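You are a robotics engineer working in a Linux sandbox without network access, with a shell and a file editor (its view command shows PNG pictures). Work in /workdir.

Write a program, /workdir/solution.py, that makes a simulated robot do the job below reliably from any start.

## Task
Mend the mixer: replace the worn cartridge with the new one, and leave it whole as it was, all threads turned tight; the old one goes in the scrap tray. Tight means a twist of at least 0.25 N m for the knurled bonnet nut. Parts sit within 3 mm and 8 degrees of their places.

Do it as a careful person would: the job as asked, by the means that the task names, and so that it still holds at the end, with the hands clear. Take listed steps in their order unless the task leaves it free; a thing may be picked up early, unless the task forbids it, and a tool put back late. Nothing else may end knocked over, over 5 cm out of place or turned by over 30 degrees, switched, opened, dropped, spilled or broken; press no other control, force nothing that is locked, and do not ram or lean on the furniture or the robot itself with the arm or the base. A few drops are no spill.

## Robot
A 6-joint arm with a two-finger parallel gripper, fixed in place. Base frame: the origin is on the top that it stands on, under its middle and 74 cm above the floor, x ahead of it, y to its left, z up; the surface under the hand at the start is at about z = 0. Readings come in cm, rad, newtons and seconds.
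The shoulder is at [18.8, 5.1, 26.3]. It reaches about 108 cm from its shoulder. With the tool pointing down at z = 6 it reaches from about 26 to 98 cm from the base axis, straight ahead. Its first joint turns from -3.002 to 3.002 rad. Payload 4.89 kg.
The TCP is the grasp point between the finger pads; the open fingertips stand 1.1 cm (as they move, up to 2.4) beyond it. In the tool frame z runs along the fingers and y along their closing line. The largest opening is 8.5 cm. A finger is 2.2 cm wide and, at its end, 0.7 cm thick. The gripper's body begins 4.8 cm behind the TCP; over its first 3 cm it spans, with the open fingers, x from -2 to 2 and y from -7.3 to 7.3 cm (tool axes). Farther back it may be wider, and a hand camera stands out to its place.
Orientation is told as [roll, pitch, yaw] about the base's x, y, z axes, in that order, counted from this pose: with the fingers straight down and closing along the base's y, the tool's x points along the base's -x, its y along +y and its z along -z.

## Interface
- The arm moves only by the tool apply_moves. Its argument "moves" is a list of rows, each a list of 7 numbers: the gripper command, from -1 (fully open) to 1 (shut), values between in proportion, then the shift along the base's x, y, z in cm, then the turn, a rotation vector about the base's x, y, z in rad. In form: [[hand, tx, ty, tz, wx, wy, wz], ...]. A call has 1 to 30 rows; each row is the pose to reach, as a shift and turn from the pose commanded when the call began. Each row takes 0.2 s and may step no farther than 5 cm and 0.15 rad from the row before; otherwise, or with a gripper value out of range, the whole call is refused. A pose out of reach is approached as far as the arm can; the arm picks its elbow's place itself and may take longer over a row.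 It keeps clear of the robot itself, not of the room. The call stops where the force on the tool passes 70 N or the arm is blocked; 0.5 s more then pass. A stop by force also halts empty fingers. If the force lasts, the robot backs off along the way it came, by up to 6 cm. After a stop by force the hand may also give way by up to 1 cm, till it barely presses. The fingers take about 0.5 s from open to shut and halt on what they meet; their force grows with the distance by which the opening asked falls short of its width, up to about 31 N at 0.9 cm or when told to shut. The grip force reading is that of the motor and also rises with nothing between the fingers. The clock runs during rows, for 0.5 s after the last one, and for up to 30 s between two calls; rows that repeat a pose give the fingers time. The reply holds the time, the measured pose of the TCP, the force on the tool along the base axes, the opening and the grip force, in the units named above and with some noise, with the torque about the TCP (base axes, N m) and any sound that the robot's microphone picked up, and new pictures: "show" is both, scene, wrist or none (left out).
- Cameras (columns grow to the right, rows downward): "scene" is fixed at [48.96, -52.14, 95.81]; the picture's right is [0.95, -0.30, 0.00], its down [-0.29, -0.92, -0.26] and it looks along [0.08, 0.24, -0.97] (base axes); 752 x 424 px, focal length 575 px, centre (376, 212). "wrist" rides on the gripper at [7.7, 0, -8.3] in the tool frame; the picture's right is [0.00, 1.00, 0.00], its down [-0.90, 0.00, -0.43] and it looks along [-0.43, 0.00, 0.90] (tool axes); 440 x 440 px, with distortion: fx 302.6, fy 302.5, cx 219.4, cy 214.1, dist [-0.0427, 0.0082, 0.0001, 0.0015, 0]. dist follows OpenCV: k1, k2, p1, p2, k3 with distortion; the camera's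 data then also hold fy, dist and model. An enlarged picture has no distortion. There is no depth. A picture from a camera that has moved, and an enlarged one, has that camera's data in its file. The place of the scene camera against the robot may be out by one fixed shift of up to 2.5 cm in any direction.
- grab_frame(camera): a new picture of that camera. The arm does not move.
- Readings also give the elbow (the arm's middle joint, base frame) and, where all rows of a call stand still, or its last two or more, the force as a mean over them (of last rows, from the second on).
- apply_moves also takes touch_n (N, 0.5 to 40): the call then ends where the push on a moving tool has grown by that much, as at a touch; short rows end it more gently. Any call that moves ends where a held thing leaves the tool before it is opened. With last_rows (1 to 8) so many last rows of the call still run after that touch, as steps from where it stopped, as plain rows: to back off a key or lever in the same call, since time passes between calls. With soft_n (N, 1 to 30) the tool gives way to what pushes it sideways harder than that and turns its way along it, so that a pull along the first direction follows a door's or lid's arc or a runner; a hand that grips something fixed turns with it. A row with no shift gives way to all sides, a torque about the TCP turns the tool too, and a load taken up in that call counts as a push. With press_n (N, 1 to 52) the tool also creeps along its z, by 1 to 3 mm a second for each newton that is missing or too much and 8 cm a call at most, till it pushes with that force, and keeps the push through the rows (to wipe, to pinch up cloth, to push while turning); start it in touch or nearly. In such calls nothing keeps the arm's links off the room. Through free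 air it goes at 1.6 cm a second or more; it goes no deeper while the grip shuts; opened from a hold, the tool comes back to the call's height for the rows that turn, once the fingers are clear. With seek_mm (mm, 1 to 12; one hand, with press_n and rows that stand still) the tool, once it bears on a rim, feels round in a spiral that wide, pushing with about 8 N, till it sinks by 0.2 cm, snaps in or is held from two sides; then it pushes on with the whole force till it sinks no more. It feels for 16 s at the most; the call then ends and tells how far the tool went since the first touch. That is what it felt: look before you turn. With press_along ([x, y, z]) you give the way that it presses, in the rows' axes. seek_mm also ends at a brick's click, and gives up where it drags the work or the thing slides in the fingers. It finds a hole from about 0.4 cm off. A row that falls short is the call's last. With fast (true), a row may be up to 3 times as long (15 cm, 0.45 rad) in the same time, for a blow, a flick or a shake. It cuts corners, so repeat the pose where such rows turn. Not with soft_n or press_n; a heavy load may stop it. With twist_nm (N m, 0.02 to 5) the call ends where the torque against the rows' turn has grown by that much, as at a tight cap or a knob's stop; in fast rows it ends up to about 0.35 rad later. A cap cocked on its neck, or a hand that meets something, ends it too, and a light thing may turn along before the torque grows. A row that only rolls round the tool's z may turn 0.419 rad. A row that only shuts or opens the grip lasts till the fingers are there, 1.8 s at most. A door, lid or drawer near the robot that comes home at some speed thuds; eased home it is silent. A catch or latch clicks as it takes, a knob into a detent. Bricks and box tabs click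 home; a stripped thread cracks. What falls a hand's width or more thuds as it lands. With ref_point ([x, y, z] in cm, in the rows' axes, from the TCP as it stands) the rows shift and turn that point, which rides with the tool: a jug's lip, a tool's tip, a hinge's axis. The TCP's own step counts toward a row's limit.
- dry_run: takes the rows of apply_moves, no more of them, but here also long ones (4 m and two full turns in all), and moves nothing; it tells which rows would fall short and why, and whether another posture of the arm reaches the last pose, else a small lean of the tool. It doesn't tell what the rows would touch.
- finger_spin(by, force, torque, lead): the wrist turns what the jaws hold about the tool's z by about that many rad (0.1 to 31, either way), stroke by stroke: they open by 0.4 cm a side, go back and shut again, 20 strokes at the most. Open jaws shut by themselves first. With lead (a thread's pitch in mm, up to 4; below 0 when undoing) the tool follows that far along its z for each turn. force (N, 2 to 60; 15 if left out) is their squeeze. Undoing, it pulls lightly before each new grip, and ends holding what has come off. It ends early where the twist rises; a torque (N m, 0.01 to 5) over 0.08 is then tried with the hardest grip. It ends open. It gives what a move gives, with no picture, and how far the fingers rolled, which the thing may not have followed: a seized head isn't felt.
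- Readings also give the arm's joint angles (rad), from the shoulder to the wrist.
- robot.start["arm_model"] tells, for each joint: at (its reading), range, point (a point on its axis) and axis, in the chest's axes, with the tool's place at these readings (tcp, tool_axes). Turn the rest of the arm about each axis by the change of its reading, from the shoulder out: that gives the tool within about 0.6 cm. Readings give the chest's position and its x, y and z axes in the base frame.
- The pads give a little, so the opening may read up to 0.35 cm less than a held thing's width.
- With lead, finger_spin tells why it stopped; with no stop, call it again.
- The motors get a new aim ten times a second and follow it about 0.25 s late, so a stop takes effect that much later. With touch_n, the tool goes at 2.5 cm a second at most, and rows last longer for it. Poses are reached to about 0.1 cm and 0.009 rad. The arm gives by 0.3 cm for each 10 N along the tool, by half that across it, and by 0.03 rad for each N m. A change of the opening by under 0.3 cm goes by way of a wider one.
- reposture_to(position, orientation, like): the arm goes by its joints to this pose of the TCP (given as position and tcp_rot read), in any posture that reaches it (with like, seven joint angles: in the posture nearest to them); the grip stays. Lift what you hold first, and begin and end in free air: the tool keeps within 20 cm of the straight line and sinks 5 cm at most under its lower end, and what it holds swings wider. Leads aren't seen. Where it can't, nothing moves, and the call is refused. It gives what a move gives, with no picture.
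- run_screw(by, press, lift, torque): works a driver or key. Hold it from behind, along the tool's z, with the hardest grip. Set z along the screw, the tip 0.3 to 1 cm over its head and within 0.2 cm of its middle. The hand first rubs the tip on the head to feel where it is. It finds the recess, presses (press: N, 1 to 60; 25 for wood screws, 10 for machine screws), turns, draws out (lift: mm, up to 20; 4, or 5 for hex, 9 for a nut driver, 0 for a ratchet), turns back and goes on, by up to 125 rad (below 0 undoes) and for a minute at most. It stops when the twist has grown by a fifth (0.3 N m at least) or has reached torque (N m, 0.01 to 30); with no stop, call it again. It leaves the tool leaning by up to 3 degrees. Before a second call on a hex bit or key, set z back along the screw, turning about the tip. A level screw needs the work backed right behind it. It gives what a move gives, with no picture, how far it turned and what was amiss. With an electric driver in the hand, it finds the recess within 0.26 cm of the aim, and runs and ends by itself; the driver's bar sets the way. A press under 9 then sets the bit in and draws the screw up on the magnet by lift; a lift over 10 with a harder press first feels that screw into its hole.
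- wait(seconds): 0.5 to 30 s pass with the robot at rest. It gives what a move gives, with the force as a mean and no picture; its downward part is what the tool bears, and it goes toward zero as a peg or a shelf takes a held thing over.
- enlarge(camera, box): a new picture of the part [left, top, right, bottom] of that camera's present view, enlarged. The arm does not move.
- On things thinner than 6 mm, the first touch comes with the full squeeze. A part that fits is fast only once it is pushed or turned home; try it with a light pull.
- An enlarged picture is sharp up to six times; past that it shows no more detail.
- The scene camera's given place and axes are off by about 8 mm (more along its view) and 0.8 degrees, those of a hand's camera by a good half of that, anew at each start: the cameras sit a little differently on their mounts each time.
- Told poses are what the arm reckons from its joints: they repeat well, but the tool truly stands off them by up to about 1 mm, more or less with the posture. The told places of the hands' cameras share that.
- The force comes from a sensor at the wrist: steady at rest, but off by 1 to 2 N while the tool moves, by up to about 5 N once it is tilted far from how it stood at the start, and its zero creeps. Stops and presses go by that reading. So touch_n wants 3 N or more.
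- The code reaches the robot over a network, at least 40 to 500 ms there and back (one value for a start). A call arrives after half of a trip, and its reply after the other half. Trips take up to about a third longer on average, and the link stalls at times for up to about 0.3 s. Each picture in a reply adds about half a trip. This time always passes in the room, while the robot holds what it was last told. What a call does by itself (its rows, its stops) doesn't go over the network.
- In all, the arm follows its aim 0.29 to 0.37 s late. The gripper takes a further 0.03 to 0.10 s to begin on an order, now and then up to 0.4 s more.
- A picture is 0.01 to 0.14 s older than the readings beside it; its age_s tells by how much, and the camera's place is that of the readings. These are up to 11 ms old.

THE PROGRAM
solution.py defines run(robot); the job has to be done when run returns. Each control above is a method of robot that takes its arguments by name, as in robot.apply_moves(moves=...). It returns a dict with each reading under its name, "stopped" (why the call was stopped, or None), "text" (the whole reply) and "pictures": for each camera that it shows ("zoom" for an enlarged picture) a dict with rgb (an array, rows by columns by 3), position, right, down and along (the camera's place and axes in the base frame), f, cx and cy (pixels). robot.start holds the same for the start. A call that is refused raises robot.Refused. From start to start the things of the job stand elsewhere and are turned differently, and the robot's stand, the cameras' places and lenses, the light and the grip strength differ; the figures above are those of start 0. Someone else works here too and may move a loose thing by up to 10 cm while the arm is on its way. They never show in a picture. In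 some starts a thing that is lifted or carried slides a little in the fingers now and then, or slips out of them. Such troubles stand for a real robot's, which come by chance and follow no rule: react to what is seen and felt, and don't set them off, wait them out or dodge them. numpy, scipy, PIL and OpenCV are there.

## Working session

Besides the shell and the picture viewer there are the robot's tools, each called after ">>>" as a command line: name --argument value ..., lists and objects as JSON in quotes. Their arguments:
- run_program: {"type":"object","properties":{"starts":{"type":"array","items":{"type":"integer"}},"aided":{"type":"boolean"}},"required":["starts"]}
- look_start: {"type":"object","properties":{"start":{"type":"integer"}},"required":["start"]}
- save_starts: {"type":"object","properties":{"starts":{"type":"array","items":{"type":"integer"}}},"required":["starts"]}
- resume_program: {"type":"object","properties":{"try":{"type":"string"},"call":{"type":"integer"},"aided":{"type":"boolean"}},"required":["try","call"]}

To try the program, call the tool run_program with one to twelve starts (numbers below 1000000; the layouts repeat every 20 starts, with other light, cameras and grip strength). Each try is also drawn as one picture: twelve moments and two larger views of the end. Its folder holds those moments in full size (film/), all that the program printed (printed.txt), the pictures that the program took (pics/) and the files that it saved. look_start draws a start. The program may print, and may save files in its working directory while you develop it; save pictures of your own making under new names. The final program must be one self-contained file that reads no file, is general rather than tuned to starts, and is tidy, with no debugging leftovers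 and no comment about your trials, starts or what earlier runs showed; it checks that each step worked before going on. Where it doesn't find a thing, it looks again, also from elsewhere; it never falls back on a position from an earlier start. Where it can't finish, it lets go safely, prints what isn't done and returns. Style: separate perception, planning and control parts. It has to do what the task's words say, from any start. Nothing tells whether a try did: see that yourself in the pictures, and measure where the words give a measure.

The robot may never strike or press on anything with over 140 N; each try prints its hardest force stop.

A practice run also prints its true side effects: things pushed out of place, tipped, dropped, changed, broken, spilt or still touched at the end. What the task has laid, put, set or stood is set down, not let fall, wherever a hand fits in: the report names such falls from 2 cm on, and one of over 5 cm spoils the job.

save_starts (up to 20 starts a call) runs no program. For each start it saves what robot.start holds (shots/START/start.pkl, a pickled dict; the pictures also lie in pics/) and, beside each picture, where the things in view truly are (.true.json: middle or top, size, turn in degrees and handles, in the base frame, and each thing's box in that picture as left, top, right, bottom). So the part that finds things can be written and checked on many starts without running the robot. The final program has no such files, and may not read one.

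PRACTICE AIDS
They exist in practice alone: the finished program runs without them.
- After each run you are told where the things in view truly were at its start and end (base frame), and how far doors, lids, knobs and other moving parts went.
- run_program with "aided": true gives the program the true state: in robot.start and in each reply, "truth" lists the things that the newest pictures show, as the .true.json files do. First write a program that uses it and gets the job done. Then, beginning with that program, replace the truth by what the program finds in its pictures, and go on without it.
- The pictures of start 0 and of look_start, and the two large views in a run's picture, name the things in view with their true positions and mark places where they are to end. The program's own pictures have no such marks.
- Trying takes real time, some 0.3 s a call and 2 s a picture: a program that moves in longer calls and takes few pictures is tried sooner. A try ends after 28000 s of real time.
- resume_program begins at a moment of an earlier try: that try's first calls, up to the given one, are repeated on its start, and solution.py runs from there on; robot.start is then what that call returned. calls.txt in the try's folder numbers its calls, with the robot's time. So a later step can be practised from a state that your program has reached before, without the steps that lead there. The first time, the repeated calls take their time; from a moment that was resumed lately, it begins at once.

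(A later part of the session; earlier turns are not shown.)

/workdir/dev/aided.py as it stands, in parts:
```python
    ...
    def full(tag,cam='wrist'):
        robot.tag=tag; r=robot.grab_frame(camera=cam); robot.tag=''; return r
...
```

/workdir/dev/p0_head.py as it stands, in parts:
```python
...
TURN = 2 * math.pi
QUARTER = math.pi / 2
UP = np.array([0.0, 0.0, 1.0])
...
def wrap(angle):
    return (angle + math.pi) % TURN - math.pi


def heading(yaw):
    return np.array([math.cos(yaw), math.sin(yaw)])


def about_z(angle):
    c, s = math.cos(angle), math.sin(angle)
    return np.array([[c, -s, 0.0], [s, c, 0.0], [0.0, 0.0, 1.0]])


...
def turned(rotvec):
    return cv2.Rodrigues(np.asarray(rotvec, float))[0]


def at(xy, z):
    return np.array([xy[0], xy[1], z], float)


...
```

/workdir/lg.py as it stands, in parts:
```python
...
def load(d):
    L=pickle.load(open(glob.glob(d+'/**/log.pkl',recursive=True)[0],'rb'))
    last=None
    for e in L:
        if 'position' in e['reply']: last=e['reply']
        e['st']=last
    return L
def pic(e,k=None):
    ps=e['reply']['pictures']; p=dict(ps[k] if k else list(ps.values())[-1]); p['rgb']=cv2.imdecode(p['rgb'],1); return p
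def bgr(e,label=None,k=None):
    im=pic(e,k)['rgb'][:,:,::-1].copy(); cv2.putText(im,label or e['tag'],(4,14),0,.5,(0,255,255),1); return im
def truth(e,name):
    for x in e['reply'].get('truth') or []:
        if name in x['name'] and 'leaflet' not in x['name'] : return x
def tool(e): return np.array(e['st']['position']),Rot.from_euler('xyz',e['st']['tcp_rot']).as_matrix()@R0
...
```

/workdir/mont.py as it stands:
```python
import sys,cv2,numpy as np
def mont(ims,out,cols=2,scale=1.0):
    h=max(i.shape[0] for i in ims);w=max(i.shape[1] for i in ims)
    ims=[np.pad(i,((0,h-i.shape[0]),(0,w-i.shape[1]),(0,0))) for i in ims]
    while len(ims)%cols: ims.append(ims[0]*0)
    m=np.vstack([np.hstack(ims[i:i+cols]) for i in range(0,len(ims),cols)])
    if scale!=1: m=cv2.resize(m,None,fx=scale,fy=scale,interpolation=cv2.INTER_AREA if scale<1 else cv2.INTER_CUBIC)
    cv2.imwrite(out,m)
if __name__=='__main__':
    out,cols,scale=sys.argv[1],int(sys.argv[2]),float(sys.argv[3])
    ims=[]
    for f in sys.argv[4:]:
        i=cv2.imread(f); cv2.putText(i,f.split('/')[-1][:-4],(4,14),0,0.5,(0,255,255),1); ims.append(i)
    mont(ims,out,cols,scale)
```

View /workdir/v/a.png

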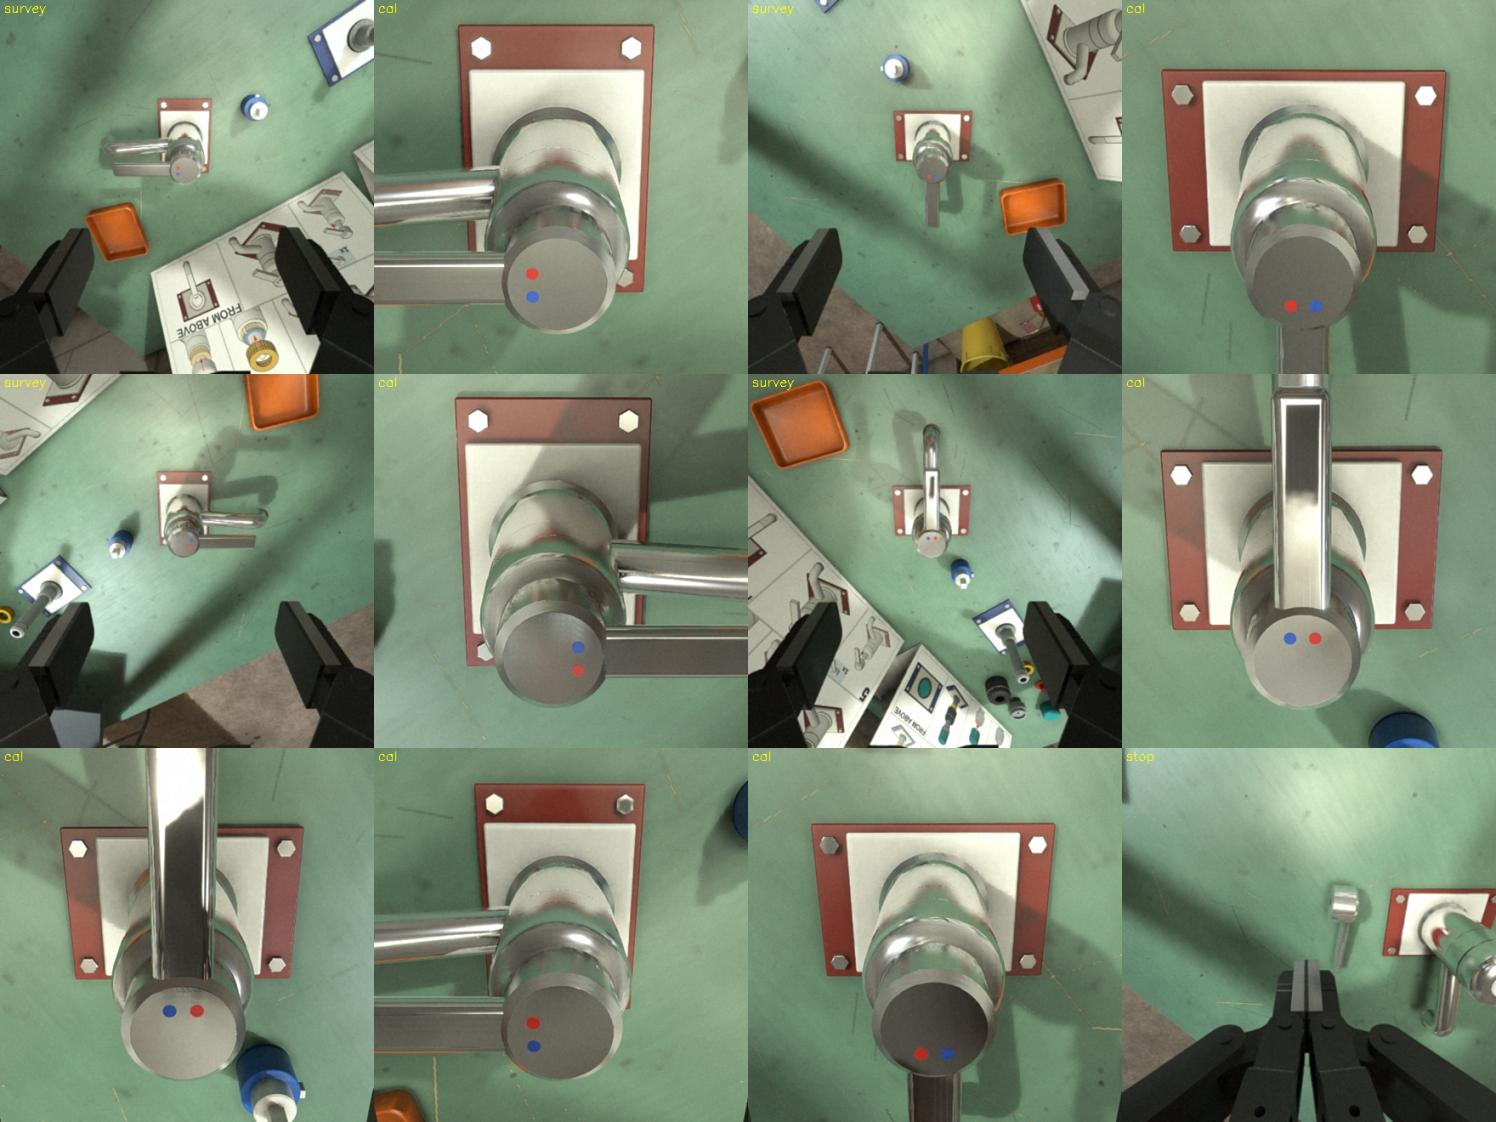

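```bash
cd /workdir; cat > dev/p1a.py <<'EOF'


# ======================================================================================
# Perception
# ======================================================================================

BENCH_HUE = np.array([-0.28, -0.24])            # log(R/G), log(B/G) of the bench under white light
PLATE_HALF, PLATE_TOP = (4.0, 6.0), 0.4         # along and across the spout
DOTS = {"red": np.array([1.0, -0.42, 2.53]), "blue": np.array([1.0, 0.42, 2.53])}   # in the lever's frame
LEVER_SEAT = 11.5


class Camera:
    """A pinhole camera with its place in the base frame."""

    def __init__(self, centre, axes, picture):
        self.centre, self.axes = centre, axes
        self.focal = np.array([picture["f"], picture.get("fy", picture["f"])])
        self.middle = np.array([picture["cx"], picture["cy"]]) - 0.5
        self.dist = picture.get("dist")
        self.size = np.array(picture["rgb"].shape[1::-1])

    def project(self, points):
        local = (np.asarray(points, float) - self.centre) @ self.axes
        xy = local[..., :2] / np.maximum(local[..., 2:], 0.1)
        if self.dist is not None:
            k1, k2, p1, p2, _ = self.dist
            x, y = np.clip(xy[..., 0], -2, 2), np.clip(xy[..., 1], -2, 2)
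            r2 = x * x + y * y
            xy = xy * (1 + k1 * r2 + k2 * r2 * r2)[..., None] + np.stack(
                [2 * p1 * x * y + p2 * (r2 + 2 * x * x), p1 * (r2 + 2 * y * y) + 2 * p2 * x * y], -1)
        return self.middle + self.focal * xy

    def on_level(self, pixel, z):
        """The point at height z that a pixel shows."""
        xy = (np.asarray(pixel, float) - self.middle) / self.focal
        if self.dist is not None:
            xy = cv2.undistortPoints(xy.reshape(1, 1, 2), np.eye(3), np.asarray(self.dist, float)).ravel()
        ray = self.axes @ np.r_[xy, 1.0]
        return self.centre + ray * (z - self.centre[2]) / min(ray[2], -1e-3)

    def scale(self, point):
        """Pixels per cm at a point."""
        return self.focal[0] / max((point - self.centre) @ self.axes[:, 2], 0.1)

    def shows(self, pixels, margin=0):
        return ((pixels >= margin) & (pixels <= self.size - 1 - margin)).all(-1)


class View(Camera):
    """A picture, its camera and its colours, balanced so that the bench has its own green."""

    def __init__(self, picture, cast=None):
        self.told = (np.array(picture["position"], float),
                     np.array([picture["right"], picture["down"], picture["along"]], float).T)
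        super().__init__(*self.told, picture)
        self.rgb = cv2.GaussianBlur(picture["rgb"].astype(np.float32), (0, 0), 0.8)
        self.log = np.log(self.rgb + 6)
        hue = self.log[..., ::2] - self.log[..., 1:2]
        if cast is None:
            greenish = (hue.sum(-1) < -0.3) & (hue[..., 0] < 0.0) & (hue[..., 1] < 0.05) & (self.rgb[..., 1] > 50)
            cast = np.median(hue[greenish], 0) - BENCH_HUE if greenish.mean() > 0.02 else np.zeros(2)
        self.cast = cast
        self.redness, self.blueness = np.moveaxis(hue - cast.astype(np.float32), -1, 0)
        self.clear = np.ones(self.redness.shape, bool)

    def remount(self, mount):
        """Corrects the told place of the camera by a shift and a turn in the camera's own axes."""
        centre, axes = self.told
        self.centre, self.axes = centre + axes @ mount[:3], axes @ turned(mount[3:])
        return self

    def colour(self, name):
        """How surely each pixel has the colour, from 0 to 1."""
        r, b = self.redness, self.blueness
        margins = {
            "bench": lambda: (-r - 0.09, -b - 0.04, -(r + b) / 2 - 0.125, (b + 0.62) / 2),
            "red": lambda: ((r - 0.22) / 2, (b + 0.12 + 0.3 * r) / 2, (0.25 - b) / 2),
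            "orange": lambda: ((r - 0.3) / 2, (-b - 0.1 - 0.25 * r) / 2, (r + 0.55 * b + 0.1) / 2),
            "blue": lambda: ((b - 0.2) / 2, (b - r - 0.35) / 2),
            "brass": lambda: ((-b - 0.33) / 2, r + 0.06, (-0.55 * b - r) / 2),
        }[name]()
        return (np.clip(0.5 + np.minimum.reduce(margins) / 0.08, 0, 1) * self.clear).astype(np.float32)


def sample(field, pixels):
    """The field's values at the pixels; 0 outside the picture."""
    flat = np.clip(pixels, -9, 9999).astype(np.float32).reshape(-1, pixels.shape[-2], 2)
    values = cv2.remap(field.astype(np.float32, copy=False), flat, None, cv2.INTER_LINEAR)
    return values.reshape(pixels.shape[:-1] + field.shape[2:])


class Grid:
    """A square map of the bench round a point."""

    def __init__(self, middle, half, cell):
        self.cell, self.corner = cell, np.asarray(middle[:2], float) - half
        steps = np.arange(round(2 * half / cell) + 1) * cell
        self.xy = self.corner + np.stack(np.meshgrid(steps, steps, indexing="ij"), -1)

    def pixels(self, camera, z):
        return camera.project(np.dstack([self.xy, np.full(self.xy.shape[:2], z)]))

    def read(self, layer, xy):
        index = np.clip(np.round((np.asarray(xy)[..., :2] - self.corner) / self.cell).astype(int), 0, len(layer) - 1)
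        return layer[index[..., 0], index[..., 1]]

    def peak(self, layer):
        index = np.unravel_index(np.argmax(layer), layer.shape)
        return layer[index], self.xy[index]


def mean_over(layer, stencil):
    return cv2.filter2D(layer, -1, (stencil / stencil.sum()).astype(np.float32), borderType=cv2.BORDER_CONSTANT)


def find_plate(view, grid, yaws):
    """The mixer's plate, two red strips beside a pale middle on the green: (score, middle, yaw up to half a turn)."""
    pixels = grid.pixels(view, PLATE_TOP)
    red, bench, orange = (sample(view.colour(name), pixels) for name in ("red", "bench", "orange"))
    pale = np.clip(view.shows(pixels) - red - bench - orange, 0, 1)
    offsets = Grid((0, 0), 10, grid.cell).xy
    best = (0.0, None, None)
    for yaw in yaws:
        along, across = np.abs(offsets @ heading(yaw)), offsets @ heading(yaw + QUARTER)
        outside = np.maximum(along - PLATE_HALF[0], np.abs(across) - PLATE_HALF[1])
        strips = [mean_over(red, (outside < -0.1) & (side * across > 4.4)) for side in (1, -1)]
        score = ((np.minimum(*strips) + strips[0] + strips[1]) / 3
                 * mean_over(bench, (outside > 0.3) & (outside < 2))
                 * mean_over(pale, (outside < -0.4) & (np.abs(across) < 4.1)))
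        value, middle = grid.peak(score)
        if value > best[0]:
            best = (value, middle, yaw)
    return best


def find_edges(view, field, points, outward, reach):
    """Where the field falls most steeply on the way out through each point: (pixels, normals, falls)."""
    pixels = view.project(points)
    normals = outward / np.maximum(np.linalg.norm(outward, axis=-1, keepdims=True), 1e-9)
    steps = np.arange(-reach - 2, reach + 2.1, 0.5)
    lines = pixels[:, None] + normals[:, None] * steps[:, None]
    fall = -ndimage.gaussian_filter1d(sample(field, lines), 2.0, axis=1, order=1, mode="nearest")
    rows, k = np.arange(len(points)), fall[:, 4:-4].argmax(1) + 4
    before, peak, after = fall[rows, k - 1], fall[rows, k], fall[rows, k + 1]
    shift = steps[k] + 0.5 * np.clip((after - before) / (2 * (2 * peak - before - after) + 1e-9), -1, 1)
    seen = sample(view.clear, lines).min(1) > 0.9
    return pixels + normals * shift[:, None], normals, peak * seen


def image_normals(view, points, tangents, inner):
    """Directions in the picture across an outline, away from points inside it."""
    pixels = view.project(points)
    normals = (view.project(points + 0.01 * tangents) - pixels)[:, ::-1] * [1, -1]
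    return normals * np.sign((normals * (pixels - view.project(inner))).sum(1))[:, None]


def plate_outline(view, middle, yaw):
    """Points of the plate's outline in its own frame, with where the picture has them and their normals."""
    camera = (view.centre - at(middle, 0)) @ about_z(yaw)
    points, tangents = [], []
    for axis in (0, 1):
        for side in (1, -1):
            for along in np.arange(-PLATE_HALF[1 - axis] + 0.3, PLATE_HALF[1 - axis] - 0.2, 0.2):
                if axis == 1 or abs(along) > 4.5:
                    point = np.array([along, along, 0.0 if side * camera[axis] > PLATE_HALF[axis] else PLATE_TOP])
                    point[axis] = side * PLATE_HALF[axis]
                    points.append(point)
                    tangents.append(np.eye(3)[1 - axis])
    points, tangents = np.array(points), np.array(tangents)
    red, bench = view.colour("red"), view.colour("bench")
    pose = np.r_[middle, 0.0, yaw]
    for reach in (0.45, 0.15):
        placed = pose[:3] + points @ about_z(pose[3]).T
        outward = image_normals(view, placed, tangents @ about_z(pose[3]).T, pose[:3])
        pixels, normals, fall = find_edges(view, view.redness, placed, outward, reach * view.scale(pose[:3]))
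        good = (fall > 0.01) & (sample(red, pixels - 5 * normals) > 0.5) & (sample(bench, pixels + 6 * normals) > 0.5)
        if good.sum() < 40:
            return None
        pose = optimize.least_squares(
            lambda p: ((view.project(p[:3] + points @ about_z(p[3]).T) - pixels) * normals).sum(1)[good],
            pose, loss="soft_l1", f_scale=0.5).x
    return points[good], pixels[good], normals[good]


def find_dots(view, near, radius):
    """The pixels of the lever's red and blue dot, if they are within the radius of a point at their height."""
    spots = {}
    for name, channel in (("red", 0), ("blue", 2)):
        count, labels, stats, middles = cv2.connectedComponentsWithStats((view.colour(name) > 0.5).astype(np.uint8))
        tint = view.rgb[..., channel] - view.rgb[..., 1] * math.exp(view.cast[channel // 2])
        spots[name] = []
        for k in range(1, count):
            point = view.on_level(middles[k], near[2])
            if np.linalg.norm(point - near) < radius and 0.03 < stats[k, 4] / view.scale(point) ** 2 < 0.3:
                weight = np.clip(tint / np.median(tint[labels == k]) - 0.3, 0, 0.5)
                weight *= cv2.dilate((labels == k).astype(np.uint8), np.ones((5, 5)))
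                spots[name].append(np.array(ndimage.center_of_mass(weight))[::-1])
    for red in spots["red"]:
        for blue in spots["blue"]:
            gap = np.linalg.norm(view.on_level(red, near[2]) - view.on_level(blue, near[2]))
            if abs(gap - np.linalg.norm(DOTS["red"] - DOTS["blue"])) < 0.15:
                return np.array([red, blue])
    return None


def lever_from_dots(view, dots, foot):
    """The hub's axis and the handle's yaw of an upright lever whose foot is at that height."""
    red, blue = (view.on_level(pixel, foot + DOTS["red"][2])[:2] for pixel in dots)
    yaw = math.atan2(*(blue - red)[::-1]) - QUARTER
    return (red + blue) / 2 - DOTS["red"][0] * heading(yaw), yaw


def calibrate(views, middle, yaw):
    """Fits the mixer's axis, its yaw and the hand camera's mounting error to views from all round it."""
    dots = [find_dots(view, at(middle, LEVER_SEAT + DOTS["red"][2]), 3.5) for view in views]
    sides = [math.cos(lever_from_dots(view, pair, LEVER_SEAT)[1] - yaw)
             for view, pair in zip(views, dots) if pair is not None]
    if len(sides) < 4:
        return None
    yaw += 0.0 if np.median(sides) > 0 else math.pi
    outlines = []
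    for view in views:
        score, spot, turn = find_plate(view, Grid(middle, 12, 0.2), yaw + np.radians(np.arange(-8, 9, 2)))
        outlines.append(plate_outline(view, spot, turn) if score > 0.1 else None)
    if sum(outline is not None for outline in outlines) < 4:
        return None
    on_top = np.array([DOTS["red"], DOTS["blue"]]) + LEVER_SEAT * UP

    def misses(p):
        result = [p[3:6] / 2, p[6:9] / 0.05]
        for view, pair, outline in zip(views, dots, outlines):
            view.remount(p[3:9])
            if pair is not None:
                result.append(3 * (view.project(at(p, 0) + on_top @ about_z(p[2]).T) - pair).ravel())
            if outline is not None:
                points, pixels, normals = outline
                result.append(0.5 * ((view.project(at(p, 0) + points @ about_z(p[2]).T) - pixels) * normals).sum(1))
        return np.concatenate(result)

    fit = optimize.least_squares(misses, np.r_[middle, yaw, np.zeros(6)], loss="soft_l1", x_scale="jac")
    calibrate.dbg = (dots, outlines, fit)  #DEV
    if np.median(np.abs(fit.fun)) > 0.6:
        return None
    return fit.x[:2], fit.x[2], fit.x[3:]
EOF
cat > tcal.py <<'EOF'
import sys,time
from lg import *
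exec(open('dev/p0_head.py').read()+open('dev/p1a.py').read())
np.set_printoptions(precision=3,suppress=True,linewidth=150)
D=[]
for d in sys.argv[1:]:
    L=load(d)
    s=View(pic([e for e in L if e['tag']=='survey'][0]))
    sc,m,y=find_plate(s,Grid(s.centre,40,.4),np.radians(np.arange(0,180,6)))
    vs=[View(pic(e)) for e in L if e['tag']=='cal']
    print('casts',np.array([v.cast for v in vs]).T,s.cast)
    t=time.time(); r=calibrate(vs,m,y); dots,outl,fit=calibrate.dbg
    print(d,round(sc,2),m,r[0],math.degrees(wrap(r[1]+QUARTER)),r[2],truth(L[0],'dome')['centre'],np.median(abs(fit.fun)),[x is not None for x in dots].count(True),[0 if o is None else len(o[0]) for o in outl],time.time()-t)
    D.append((vs,dots,outl,fit.x))
def res(P):
    g=P[:7]; out=[]
    for i,(vs,dots,outl,_) in enumerate(D):
        p=P[7+9*i:16+9*i]
        top=np.array([[g[0],-g[1],g[2]],[g[0],g[1],g[2]]])
        for v,pr,o in zip(vs,dots,outl):
            v.remount(p[3:])
            if pr is not None: out.append(3*(v.project(at(p,0)+top@about_z(p[2]).T)-pr).ravel())
            if o is not None:
                pts=o[0]*[g[3]/PLATE_HALF[0],g[4]/PLATE_HALF[1],g[5]/PLATE_TOP]+[0,0,g[6]]
                out.append(.5*((v.project(at(p,0)+pts@about_z(p[2]).T)-o[1])*o[2]).sum(1))
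    return np.concatenate(out)
f=optimize.least_squares(res,np.concatenate([[1,.42,14.03,4,6,.4,0]]+[d[3] for d in D]),loss='soft_l1',x_scale='jac')
print(f.x[:7],np.median(abs(f.fun))); print(f.x[7:].reshape(-1,9))
EOF
python3 tcal.py runs/010_*
cat > tplate.py <<'EOF'
import sys,time,json
from lg import *
exec(open('dev/p0_head.py').read()+open('dev/p1a.py').read())
for s in range(40):
    d=pickle.load(open(f'shots/{s}/start.pkl','rb'))
    T={t['name']:t for t in json.load(open(f'shots/{s}/pics/000_scene.true.json'))['things']}
    t=time.time()
    v=View(d['pictures']['scene']); g=Grid((20,0),90,.5)
    sc,m,y=find_plate(v,g,np.radians(np.arange(0,180,10)))
    M=np.array(T['chrome dome']['centre'][:2]); t=time.time()-t
    px=v.project(at(M,0)); v.clear[max(0,int(px[1])-25):int(px[1])+25,max(0,int(px[0])-25):int(px[0])+25]=0
    sc2,m2,_=find_plate(v,g,np.radians(np.arange(0,180,10)))
    print(f'{s}:{sc:.2f}/{sc2:.2f} e{np.linalg.norm(m-M):.1f}',end='; ')
print(t)
EOF
python3 tplate.py
```

```text
casts [[0.094 0.083 0.099 0.079 0.082 0.076 0.067]
 [0.024 0.017 0.053 0.045 0.035 0.018 0.016]] [0.071 0.026]
runs/010_start20 0.12 [ 54.71 -31.33] [ 55.056 -31.003] 10.194869826484505 [-0.032  0.17   0.898  0.004  0.009  0.001] [55.0, -31.3, 10.0] 0.5828745247443238 7 [62, 102, 0, 83, 84, 50, 102] 1.4063060283660889
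casts [[0.093 0.091 0.089 0.068 0.078 0.086 0.071]
 [0.062 0.063 0.085 0.064 0.07  0.061 0.057]] [0.069 0.062]
runs/010_start26 0.15 [ 47.65 -24.13] [ 47.944 -24.003] 9.78250490814905 [0.059 0.084 1.912 0.003 0.    0.   ] [47.9, -24.2, 10.0] 0.42766715011369444 7 [63, 102, 0, 93, 90, 0, 102] 0.9110479354858398
casts [[ 0.271  0.255  0.268  0.257  0.255  0.262  0.247]
 [-0.12  -0.112 -0.087 -0.115 -0.125 -0.125 -0.116]] [ 0.251 -0.112]
0:0.18/0.18 e0.8; 1:0.22/0.06 e0.9; 2:0.05/0.06 e3.0; 3:0.07/0.05 e0.8; 4:0.19/0.15 e0.4; 5:0.15/0.10 e2.1; 6:0.50/0.26 e2.2; 7:0.21/0.13 e2.4; 8:0.46/0.40 e2.5; 9:0.06/0.06 e0.8; 10:0.48/0.04 e2.2; 11:0.06/0.08 e1.4; 12:0.29/0.28 e0.2; 13:0.14/0.17 e0.5; 14:0.08/0.02 e1.0; 15:0.41/0.35 e1.7; 16:0.32/0.29 e0.6; 17:0.09/0.01 e1.3; 18:0.05/0.03 e0.8; 19:0.17/0.02 e1.8; 20:0.05/0.08 e1.6; 21:0.29/0.25 e0.5; 22:0.13/0.12 e1.3; 23:0.10/0.04 e1.0; 24:0.44/0.09 e3.4; 25:0.43/0.37 e1.3; 26:0.27/0.02 e1.1; 27:0.22/0.22 e1.3; 28:0.10/0.14 e0.5; 29:0.32/0.12 e1.2; 30:0.50/0.22 e1.6; 31:0.37/0.47 e0.6; 32:0.14/0.04 e2.1; 33:0.37/0.13 e4.5; 34:0.37/0.44 e0.4; 35:0.47/0.43 e0.7; 36:0.52/0.10 e1.3; 37:0.21/0.08 e1.7; 38:0.19/0.15 e1.0; 39:0.27/0.25 e2.7; 0.596959114074707Traceback (most recent call last):
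  File "/workdir/tcal.py", line 13, in <module>
    print(d,round(sc,2),m,r[0],math.degrees(wrap(r[1]+QUARTER)),r[2],truth(L[0],'dome')['centre'],np.median(abs(fit.fun)),[x is not None for x in dots].count(True),[0 if o is None else len(o[0]) for o in outl],time.time()-t)
                          ~^^^
TypeError: 'NoneType' object is not subscriptable
```

```bash
cd /workdir; cat >> lg.py <<'EOF'
def classes(v):
    o=np.zeros(v.rgb.shape,np.float32)
    for n,c in (('bench',(0,110,0)),('red',(0,0,255)),('orange',(0,128,255)),('blue',(255,0,0)),('brass',(0,255,255))): o+=v.colour(n)[...,None]*c
    return np.clip(o,0,255).astype(np.uint8)
EOF
cat > t.py <<'EOF'
from lg import *
exec(open('dev/p0_head.py').read()+open('dev/p1a.py').read())
ims=[]
for d in ('runs/010_start20','runs/010_start32'):
    L=load(d)
    es=[e for e in L if e['tag'] in('survey','cal')]
    for k in (4,5,10):
        v=View(pic(es[k])); ims+=[bgr(es[k]),classes(v)]
        if k==5:
            for (x,y) in ((210,55),(210,105),(40,200),(400,60),(240,322),(240,349),(200,330)): print(d,(x,y),v.rgb[y,x].round(),v.redness[y,x].round(2),v.blueness[y,x].round(2))
mont(ims,'v/a.png',4,.8)
EOF
python3 t.py
```

```text
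runs/010_start20 (210, 55) [159. 114.  98.] 0.22 -0.19
runs/010_start20 (210, 105) [157. 157. 137.] -0.1 -0.18
runs/010_start20 (40, 200) [129. 156. 130.] -0.29 -0.23
runs/010_start20 (400, 60) [115. 140. 111.] -0.29 -0.27
runs/010_start20 (240, 322) [ 73. 101. 167.] -0.4 0.43
runs/010_start20 (240, 349) [188.  75.  67.] 0.77 -0.16
runs/010_start20 (200, 330) [125. 120. 108.] -0.06 -0.16
runs/010_start32 (210, 55) [170. 100.  77.] 0.23 -0.16
runs/010_start32 (210, 105) [229. 187. 148.] -0.07 -0.14
runs/010_start32 (40, 200) [125. 121.  88.] -0.24 -0.22
runs/010_start32 (400, 60) [100.  89.  63.] -0.16 -0.24
runs/010_start32 (240, 322) [110.  88.  69.] -0.06 -0.14
runs/010_start32 (240, 349) [102.  78.  60.] -0.02 -0.16
runs/010_start32 (200, 330) [111.  88.  69.] -0.05 -0.13
```

View /workdir/v/a.png

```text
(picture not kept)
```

```bash
cd /workdir; python3 - <<'EOF'
s=open('dev/p1a.py').read()
s=s.replace("np.array([-0.28, -0.24])","np.array([-0.24, -0.12])")
i=s.index('            "bench": lambda'); j=s.index("        }[name]()")
s=s[:i]+'''            "bench": lambda: (-r - 0.12, 0.06 - b, (b + 0.45) / 2),
            "red": lambda: (r - 0.14, (b + 0.12 + 0.25 * r) / 2, (0.3 - b) / 2),
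            "orange": lambda: ((r - 0.25) / 2, (-b - 0.02 - 0.25 * r) / 2, (r + 0.55 * b) / 2),
            "blue": lambda: ((b - 0.2) / 2, (b - r - 0.3) / 2),
            "brass": lambda: ((-b - 0.22) / 2, r + 0.02, (-0.6 * b - r) / 2),
'''+s[j:]
s=s.replace("greenish = (hue.sum(-1) < -0.3) & (hue[..., 0] < 0.0) & (hue[..., 1] < 0.05) & (self.rgb[..., 1] > 50)","greenish = (hue @ [1.2, 0.8] < -0.2) & (hue[..., 0] < 0.1) & (hue[..., 1] < 0.1) & (self.rgb[..., 1] > 45)")
open('dev/p1a.py','w').write(s)
s=open('tcal.py').read()
s=s.replace("g=P[:7]","g=P[:8]").replace("P[7+9*i:16+9*i]","P[8+9*i:17+9*i]").replace("+[0,0,g[6]]","+[g[7],g[6],0]").replace(".4,0]]",".4,0,0]]").replace("f.x[:7]","f.x[:8]").replace("f.x[7:]","f.x[8:]").replace("    print('casts'","    #print('casts'")
s=s.replace("+open('dev/p1a.py').read())","+open('dev/p1a.py').read().replace('> 0.6:','> 6:'))")
open('tcal.py','w').write(s)
EOF
python3 tcal.py runs/010_*
```

```text
runs/010_start20 0.23 [ 54.71 -31.33] [ 55.076 -31.016] 9.948912913573281 [-0.044  0.135  0.958  0.002  0.009  0.003] [55.0, -31.3, 10.0] 0.615575402857906 7 [63, 101, 61, 100, 101, 50, 102] 0.8419287204742432
runs/010_start26 0.23 [ 47.65 -24.13] [ 47.951 -24.023] 9.300140129177516 [ 0.086  0.062  1.93   0.003 -0.001  0.004] [47.9, -24.2, 10.0] 0.5293956267450601 7 [63, 102, 61, 100, 100, 0, 102] 0.8624215126037598
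runs/010_start32 0.18 [ 48.3  -23.87] [ 47.922 -24.042] 10.125861953093388 [-0.136 -0.084  0.943  0.012 -0.003  0.005] [47.9, -24.2, 10.0] 0.642958946690571 7 [62, 101, 55, 92, 92, 50, 101] 0.895294189453125
[ 1.748  0.4   13.853  4.199  6.197  0.125  0.018  0.955] 0.16262210400346355
[[ 54.924 -30.257   4.888   0.01   -0.032   0.283  -0.002   0.008   0.001]
 [ 47.815 -23.272   4.883   0.118  -0.127   1.191  -0.003  -0.001  -0.002]
 [ 47.776 -23.281   4.892  -0.148  -0.244   0.28    0.008  -0.003   0.002]]
```

```bash
cd /workdir; sed -i 's/PLATE_HALF, PLATE_TOP = (4.0, 6.0), 0.4 /PLATE_HALF, PLATE_TOP = (4.2, 6.2), 0.4 /; s/\[1.0, -0.42, 2.53\]/[0.8, -0.4, 2.53]/; s/\[1.0, 0.42, 2.53\]/[0.8, 0.4, 2.53]/' dev/p1a.py
python3 - <<'EOF'
s=open('tcal.py').read()
s=s.replace("top=np.array([[g[0],-g[1],g[2]],[g[0],g[1],g[2]]])","top=np.array([[g[0],-g[1],14.03],[g[0],g[1],14.03]])").replace("+[g[7],g[6],0]","+[0,g[6],g[7]]")
s+='''
ims=[]
for i,(vs,dots,outl,x) in enumerate(D[:2]):
    p=f.x[8+9*i:17+9*i]
    for k in (0,3,6):
        v=vs[k].remount(p[3:]); im=cv2.resize(v.rgb[:,:,::-1].astype(np.uint8),None,fx=2,fy=2,interpolation=cv2.INTER_CUBIC)
        a=np.linspace(0,TURN,50)
        for r,z in ((1.65,14),(1.9,13.75),(2.55,10.3)):
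            for q in v.project(at(p,z)+r*np.c_[np.cos(a),np.sin(a),0*a]): cv2.circle(im,tuple((q*2+.5).round().astype(int)),1,(255,0,255),-1)
        if outl[k] is not None:
            for q in outl[k][1]: cv2.circle(im,tuple((q*2+.5).round().astype(int)),1,(0,255,255),-1)
        ims.append(im)
mont(ims,'v/a.png',3,.6)
'''
open('tcal.py','w').write(s)
EOF
python3 tcal.py runs/010_*
```

```text
runs/010_start20 0.24 [ 55.11 -31.33] [ 55.1   -31.193] 10.080526233392032 [ 0.013  0.024 -0.    -0.003  0.008  0.   ] [55.0, -31.3, 10.0] 0.26832606223651456 7 [68, 109, 66, 108, 108, 54, 109] 0.9945149421691895
runs/010_start26 0.25 [ 47.65 -24.13] [ 47.983 -24.21 ] 9.724937288296225 [ 0.12  -0.072  0.916 -0.004 -0.001 -0.002] [47.9, -24.2, 10.0] 0.12636831506858984 7 [68, 109, 67, 108, 108, 54, 109] 1.0310587882995605
runs/010_start32 0.2 [ 48.3  -23.87] [ 47.954 -24.218] 10.271408140690937 [-0.16  -0.186 -0.007  0.007 -0.002  0.001] [47.9, -24.2, 10.0] 0.22196681281669078 7 [68, 109, 60, 98, 100, 54, 109] 1.0389230251312256
[  0.792   0.4   460.137   4.199   6.196   0.124   0.018   0.176] 0.15954013491878968
[[ 55.091 -31.198   4.888   0.01    0.045   0.127  -0.002   0.008   0.001]
 [ 47.977 -24.213   4.883   0.117  -0.048   1.039  -0.003  -0.001  -0.002]
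 [ 47.946 -24.222   4.892  -0.149  -0.167   0.124   0.008  -0.003   0.002]]
```

View /workdir/v/a.png

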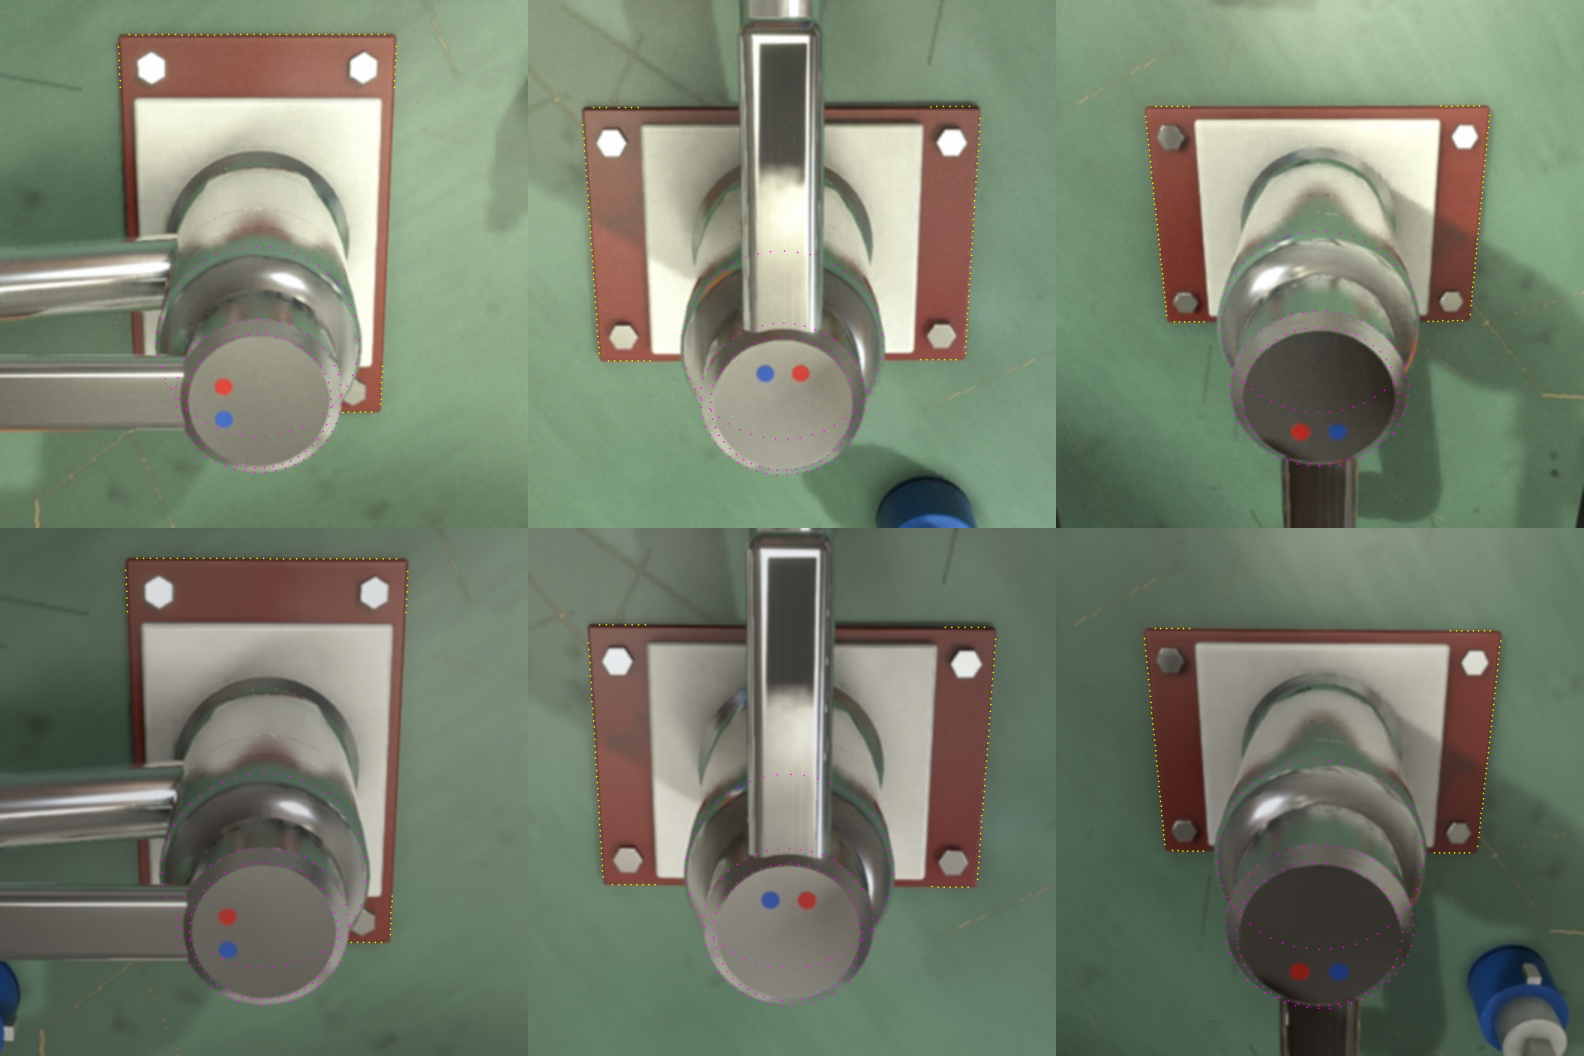

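```bash
cd /workdir; sed -i 's/(4.2, 6.2), 0.4 /(4.2, 6.2), 0.3 /; s/point = np.array(\[along, along, 0.0 if side \* camera\[axis\] > PLATE_HALF\[axis\] else PLATE_TOP\])/point = np.array([along, along, PLATE_TOP \/ (2 if side * camera[axis] > PLATE_HALF[axis] else 1)])/' dev/p1a.py
cat >> lg.py <<'EOF'
def calib(L,G):
    s=G['View'](pic([e for e in L if e['tag']=='survey'][0]))
    sc,m,y=G['find_plate'](s,G['Grid'](s.centre,40,.4),np.radians(np.arange(0,180,6)))
    vs=[G['View'](pic(e)) for e in L if e['tag']=='cal']
    cast=np.median([G['View'](pic(e)).cast for e in L if e['tag']=='survey'],0)
    return (*G['calibrate'](vs,m,y),cast,vs)
EOF
cat > t.py <<'EOF'
import sys
from lg import *
exec(open('dev/p0_head.py').read()+open('dev/p1a.py').read())
np.set_printoptions(precision=3,suppress=True,linewidth=150)
for d in sys.argv[1:]:
    L=load(d); M,psi,mount,cast,vs=calib(L,globals()); print(d,M,mount)
    for v,dd in zip(vs,calibrate.dbg[0]):
        c,y=lever_from_dots(v.remount(mount),dd,11.5); print('  ',c-M,round(math.degrees(wrap(y-psi)),2),end='')
    print()
    for e in L:
        if e['tag'].startswith('hand lever'):
            v=View(pic(e),cast).remount(mount); p,R=tool(e); dz=13.6-11.5 if e['tag'].split()[2] in('grip','up','down') else 2.25
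            dd=find_dots(v,at(p,p[2]-dz+2.53),2)
            if dd is None: print('   none',e['tag']); continue
            c,y=lever_from_dots(v,dd,p[2]-dz); print('   ',e['tag'],(R.T@(at(c,p[2])-p))[:2],round(math.degrees(wrap(y-e['st']['tcp_rot'][2])),2),p)
EOF
python3 t.py runs/010_*
```

```text
runs/010_start20 [ 55.1  -31.19] [ 0.013  0.041  0.095 -0.002  0.008  0.   ]
   [-0.012  0.006] 0.05   [-0.01   0.004] 0.07   [-0.013 -0.006] 0.19   [-0.03  -0.006] 0.24   [-0.081 -0.013] 0.14   [-0.015 -0.022] -0.12   [-0.021 -0.014] -0.27
    hand lever grip [ 0.102 -0.02 ] 1.16 [ 55.07 -31.3   13.63]
    hand lever up [0.087 0.007] -0.56 [ 55.04 -31.27  17.96]
    hand lever down [ 0.116 -0.02 ] 0.27 [ 39.1  -29.45   3.95]
    hand lever picked [0.079 0.015] 0.94 [ 39.03 -29.38   2.31]
runs/010_start26 [ 47.983 -24.207] [ 0.119 -0.053  1.008 -0.003 -0.001 -0.002]
   [-0.  0.] 0.05   [ 0.003 -0.013] -0.15   [-0.004  0.016] -0.05   [-0.012 -0.017] -0.01   [0.    0.002] 0.06   [0.005 0.015] -0.08   [-0.005  0.004] 0.12
    hand lever grip [-0.065  0.017] 0.67 [ 47.94 -24.17  13.6 ]
    hand lever up [-0.075  0.033] 0.44 [ 47.91 -24.12  18.01]
    hand lever down [-0.1    0.045] -1.99 [ 32.01 -22.34   3.99]
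    hand lever picked [0.144 0.025] -0.87 [ 31.86 -22.39   2.33]
    hand lever raised [-0.199  1.077] -71.21 [ 31.87 -22.39  18.99]
    hand lever over [0.093 0.051] 0.5 [ 47.89 -24.17  16.51]
    hand lever in [0.056 0.029] 0.03 [ 47.94 -24.19  13.83]
runs/010_start32 [ 47.954 -24.215] [-0.162 -0.163  0.092  0.008 -0.002  0.001]
   [ 0.001 -0.003] 0.12   [-0.003  0.004] 0.02   [-0.014 -0.003] 0.05   [ 0.004 -0.011] 0.09   [-0.01  0.02] 0.09   [-0.003  0.012] -0.06   [-0.041  0.011] 0.12
    hand lever grip [-0.068 -0.037] 0.91 [ 47.95 -24.17  13.61]
    hand lever up [-0.092 -0.056] 0.89 [ 47.9  -24.11  17.96]
    hand lever down [-0.036 -0.042] -1.11 [ 32.   -22.36   4.02]
    hand lever picked [-0.003 -0.053] -1.46 [ 32.01 -22.27   2.31]
    hand lever raised [ 0.042 -0.057] -1.15 [ 32.   -22.24  19.11]
    hand lever over [ 0.001 -0.064] 0.34 [ 47.9  -24.22  16.48]
    hand lever in [ 0.003 -0.059] 0.44 [ 47.92 -24.14  15.39]
```

```bash
cd /workdir; python3 -c "
from lg import *
L=load('runs/010_start32'); L2=load('runs/010_start26')
g=lambda L,t:bgr([e for e in L if e['tag']==t][0])
mont([g(L,'hand '+t) for t in ('new over','nut over','dome over','lever over')]+[g(L2,'hand '+t) for t in ('new raised','nut raised','dome raised','lever raised')]+[g(L2,'near '+t) for t in ('new','nut','dome','lever')],'v/a.png',4,.9)
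"
```

```text
(no output)
```

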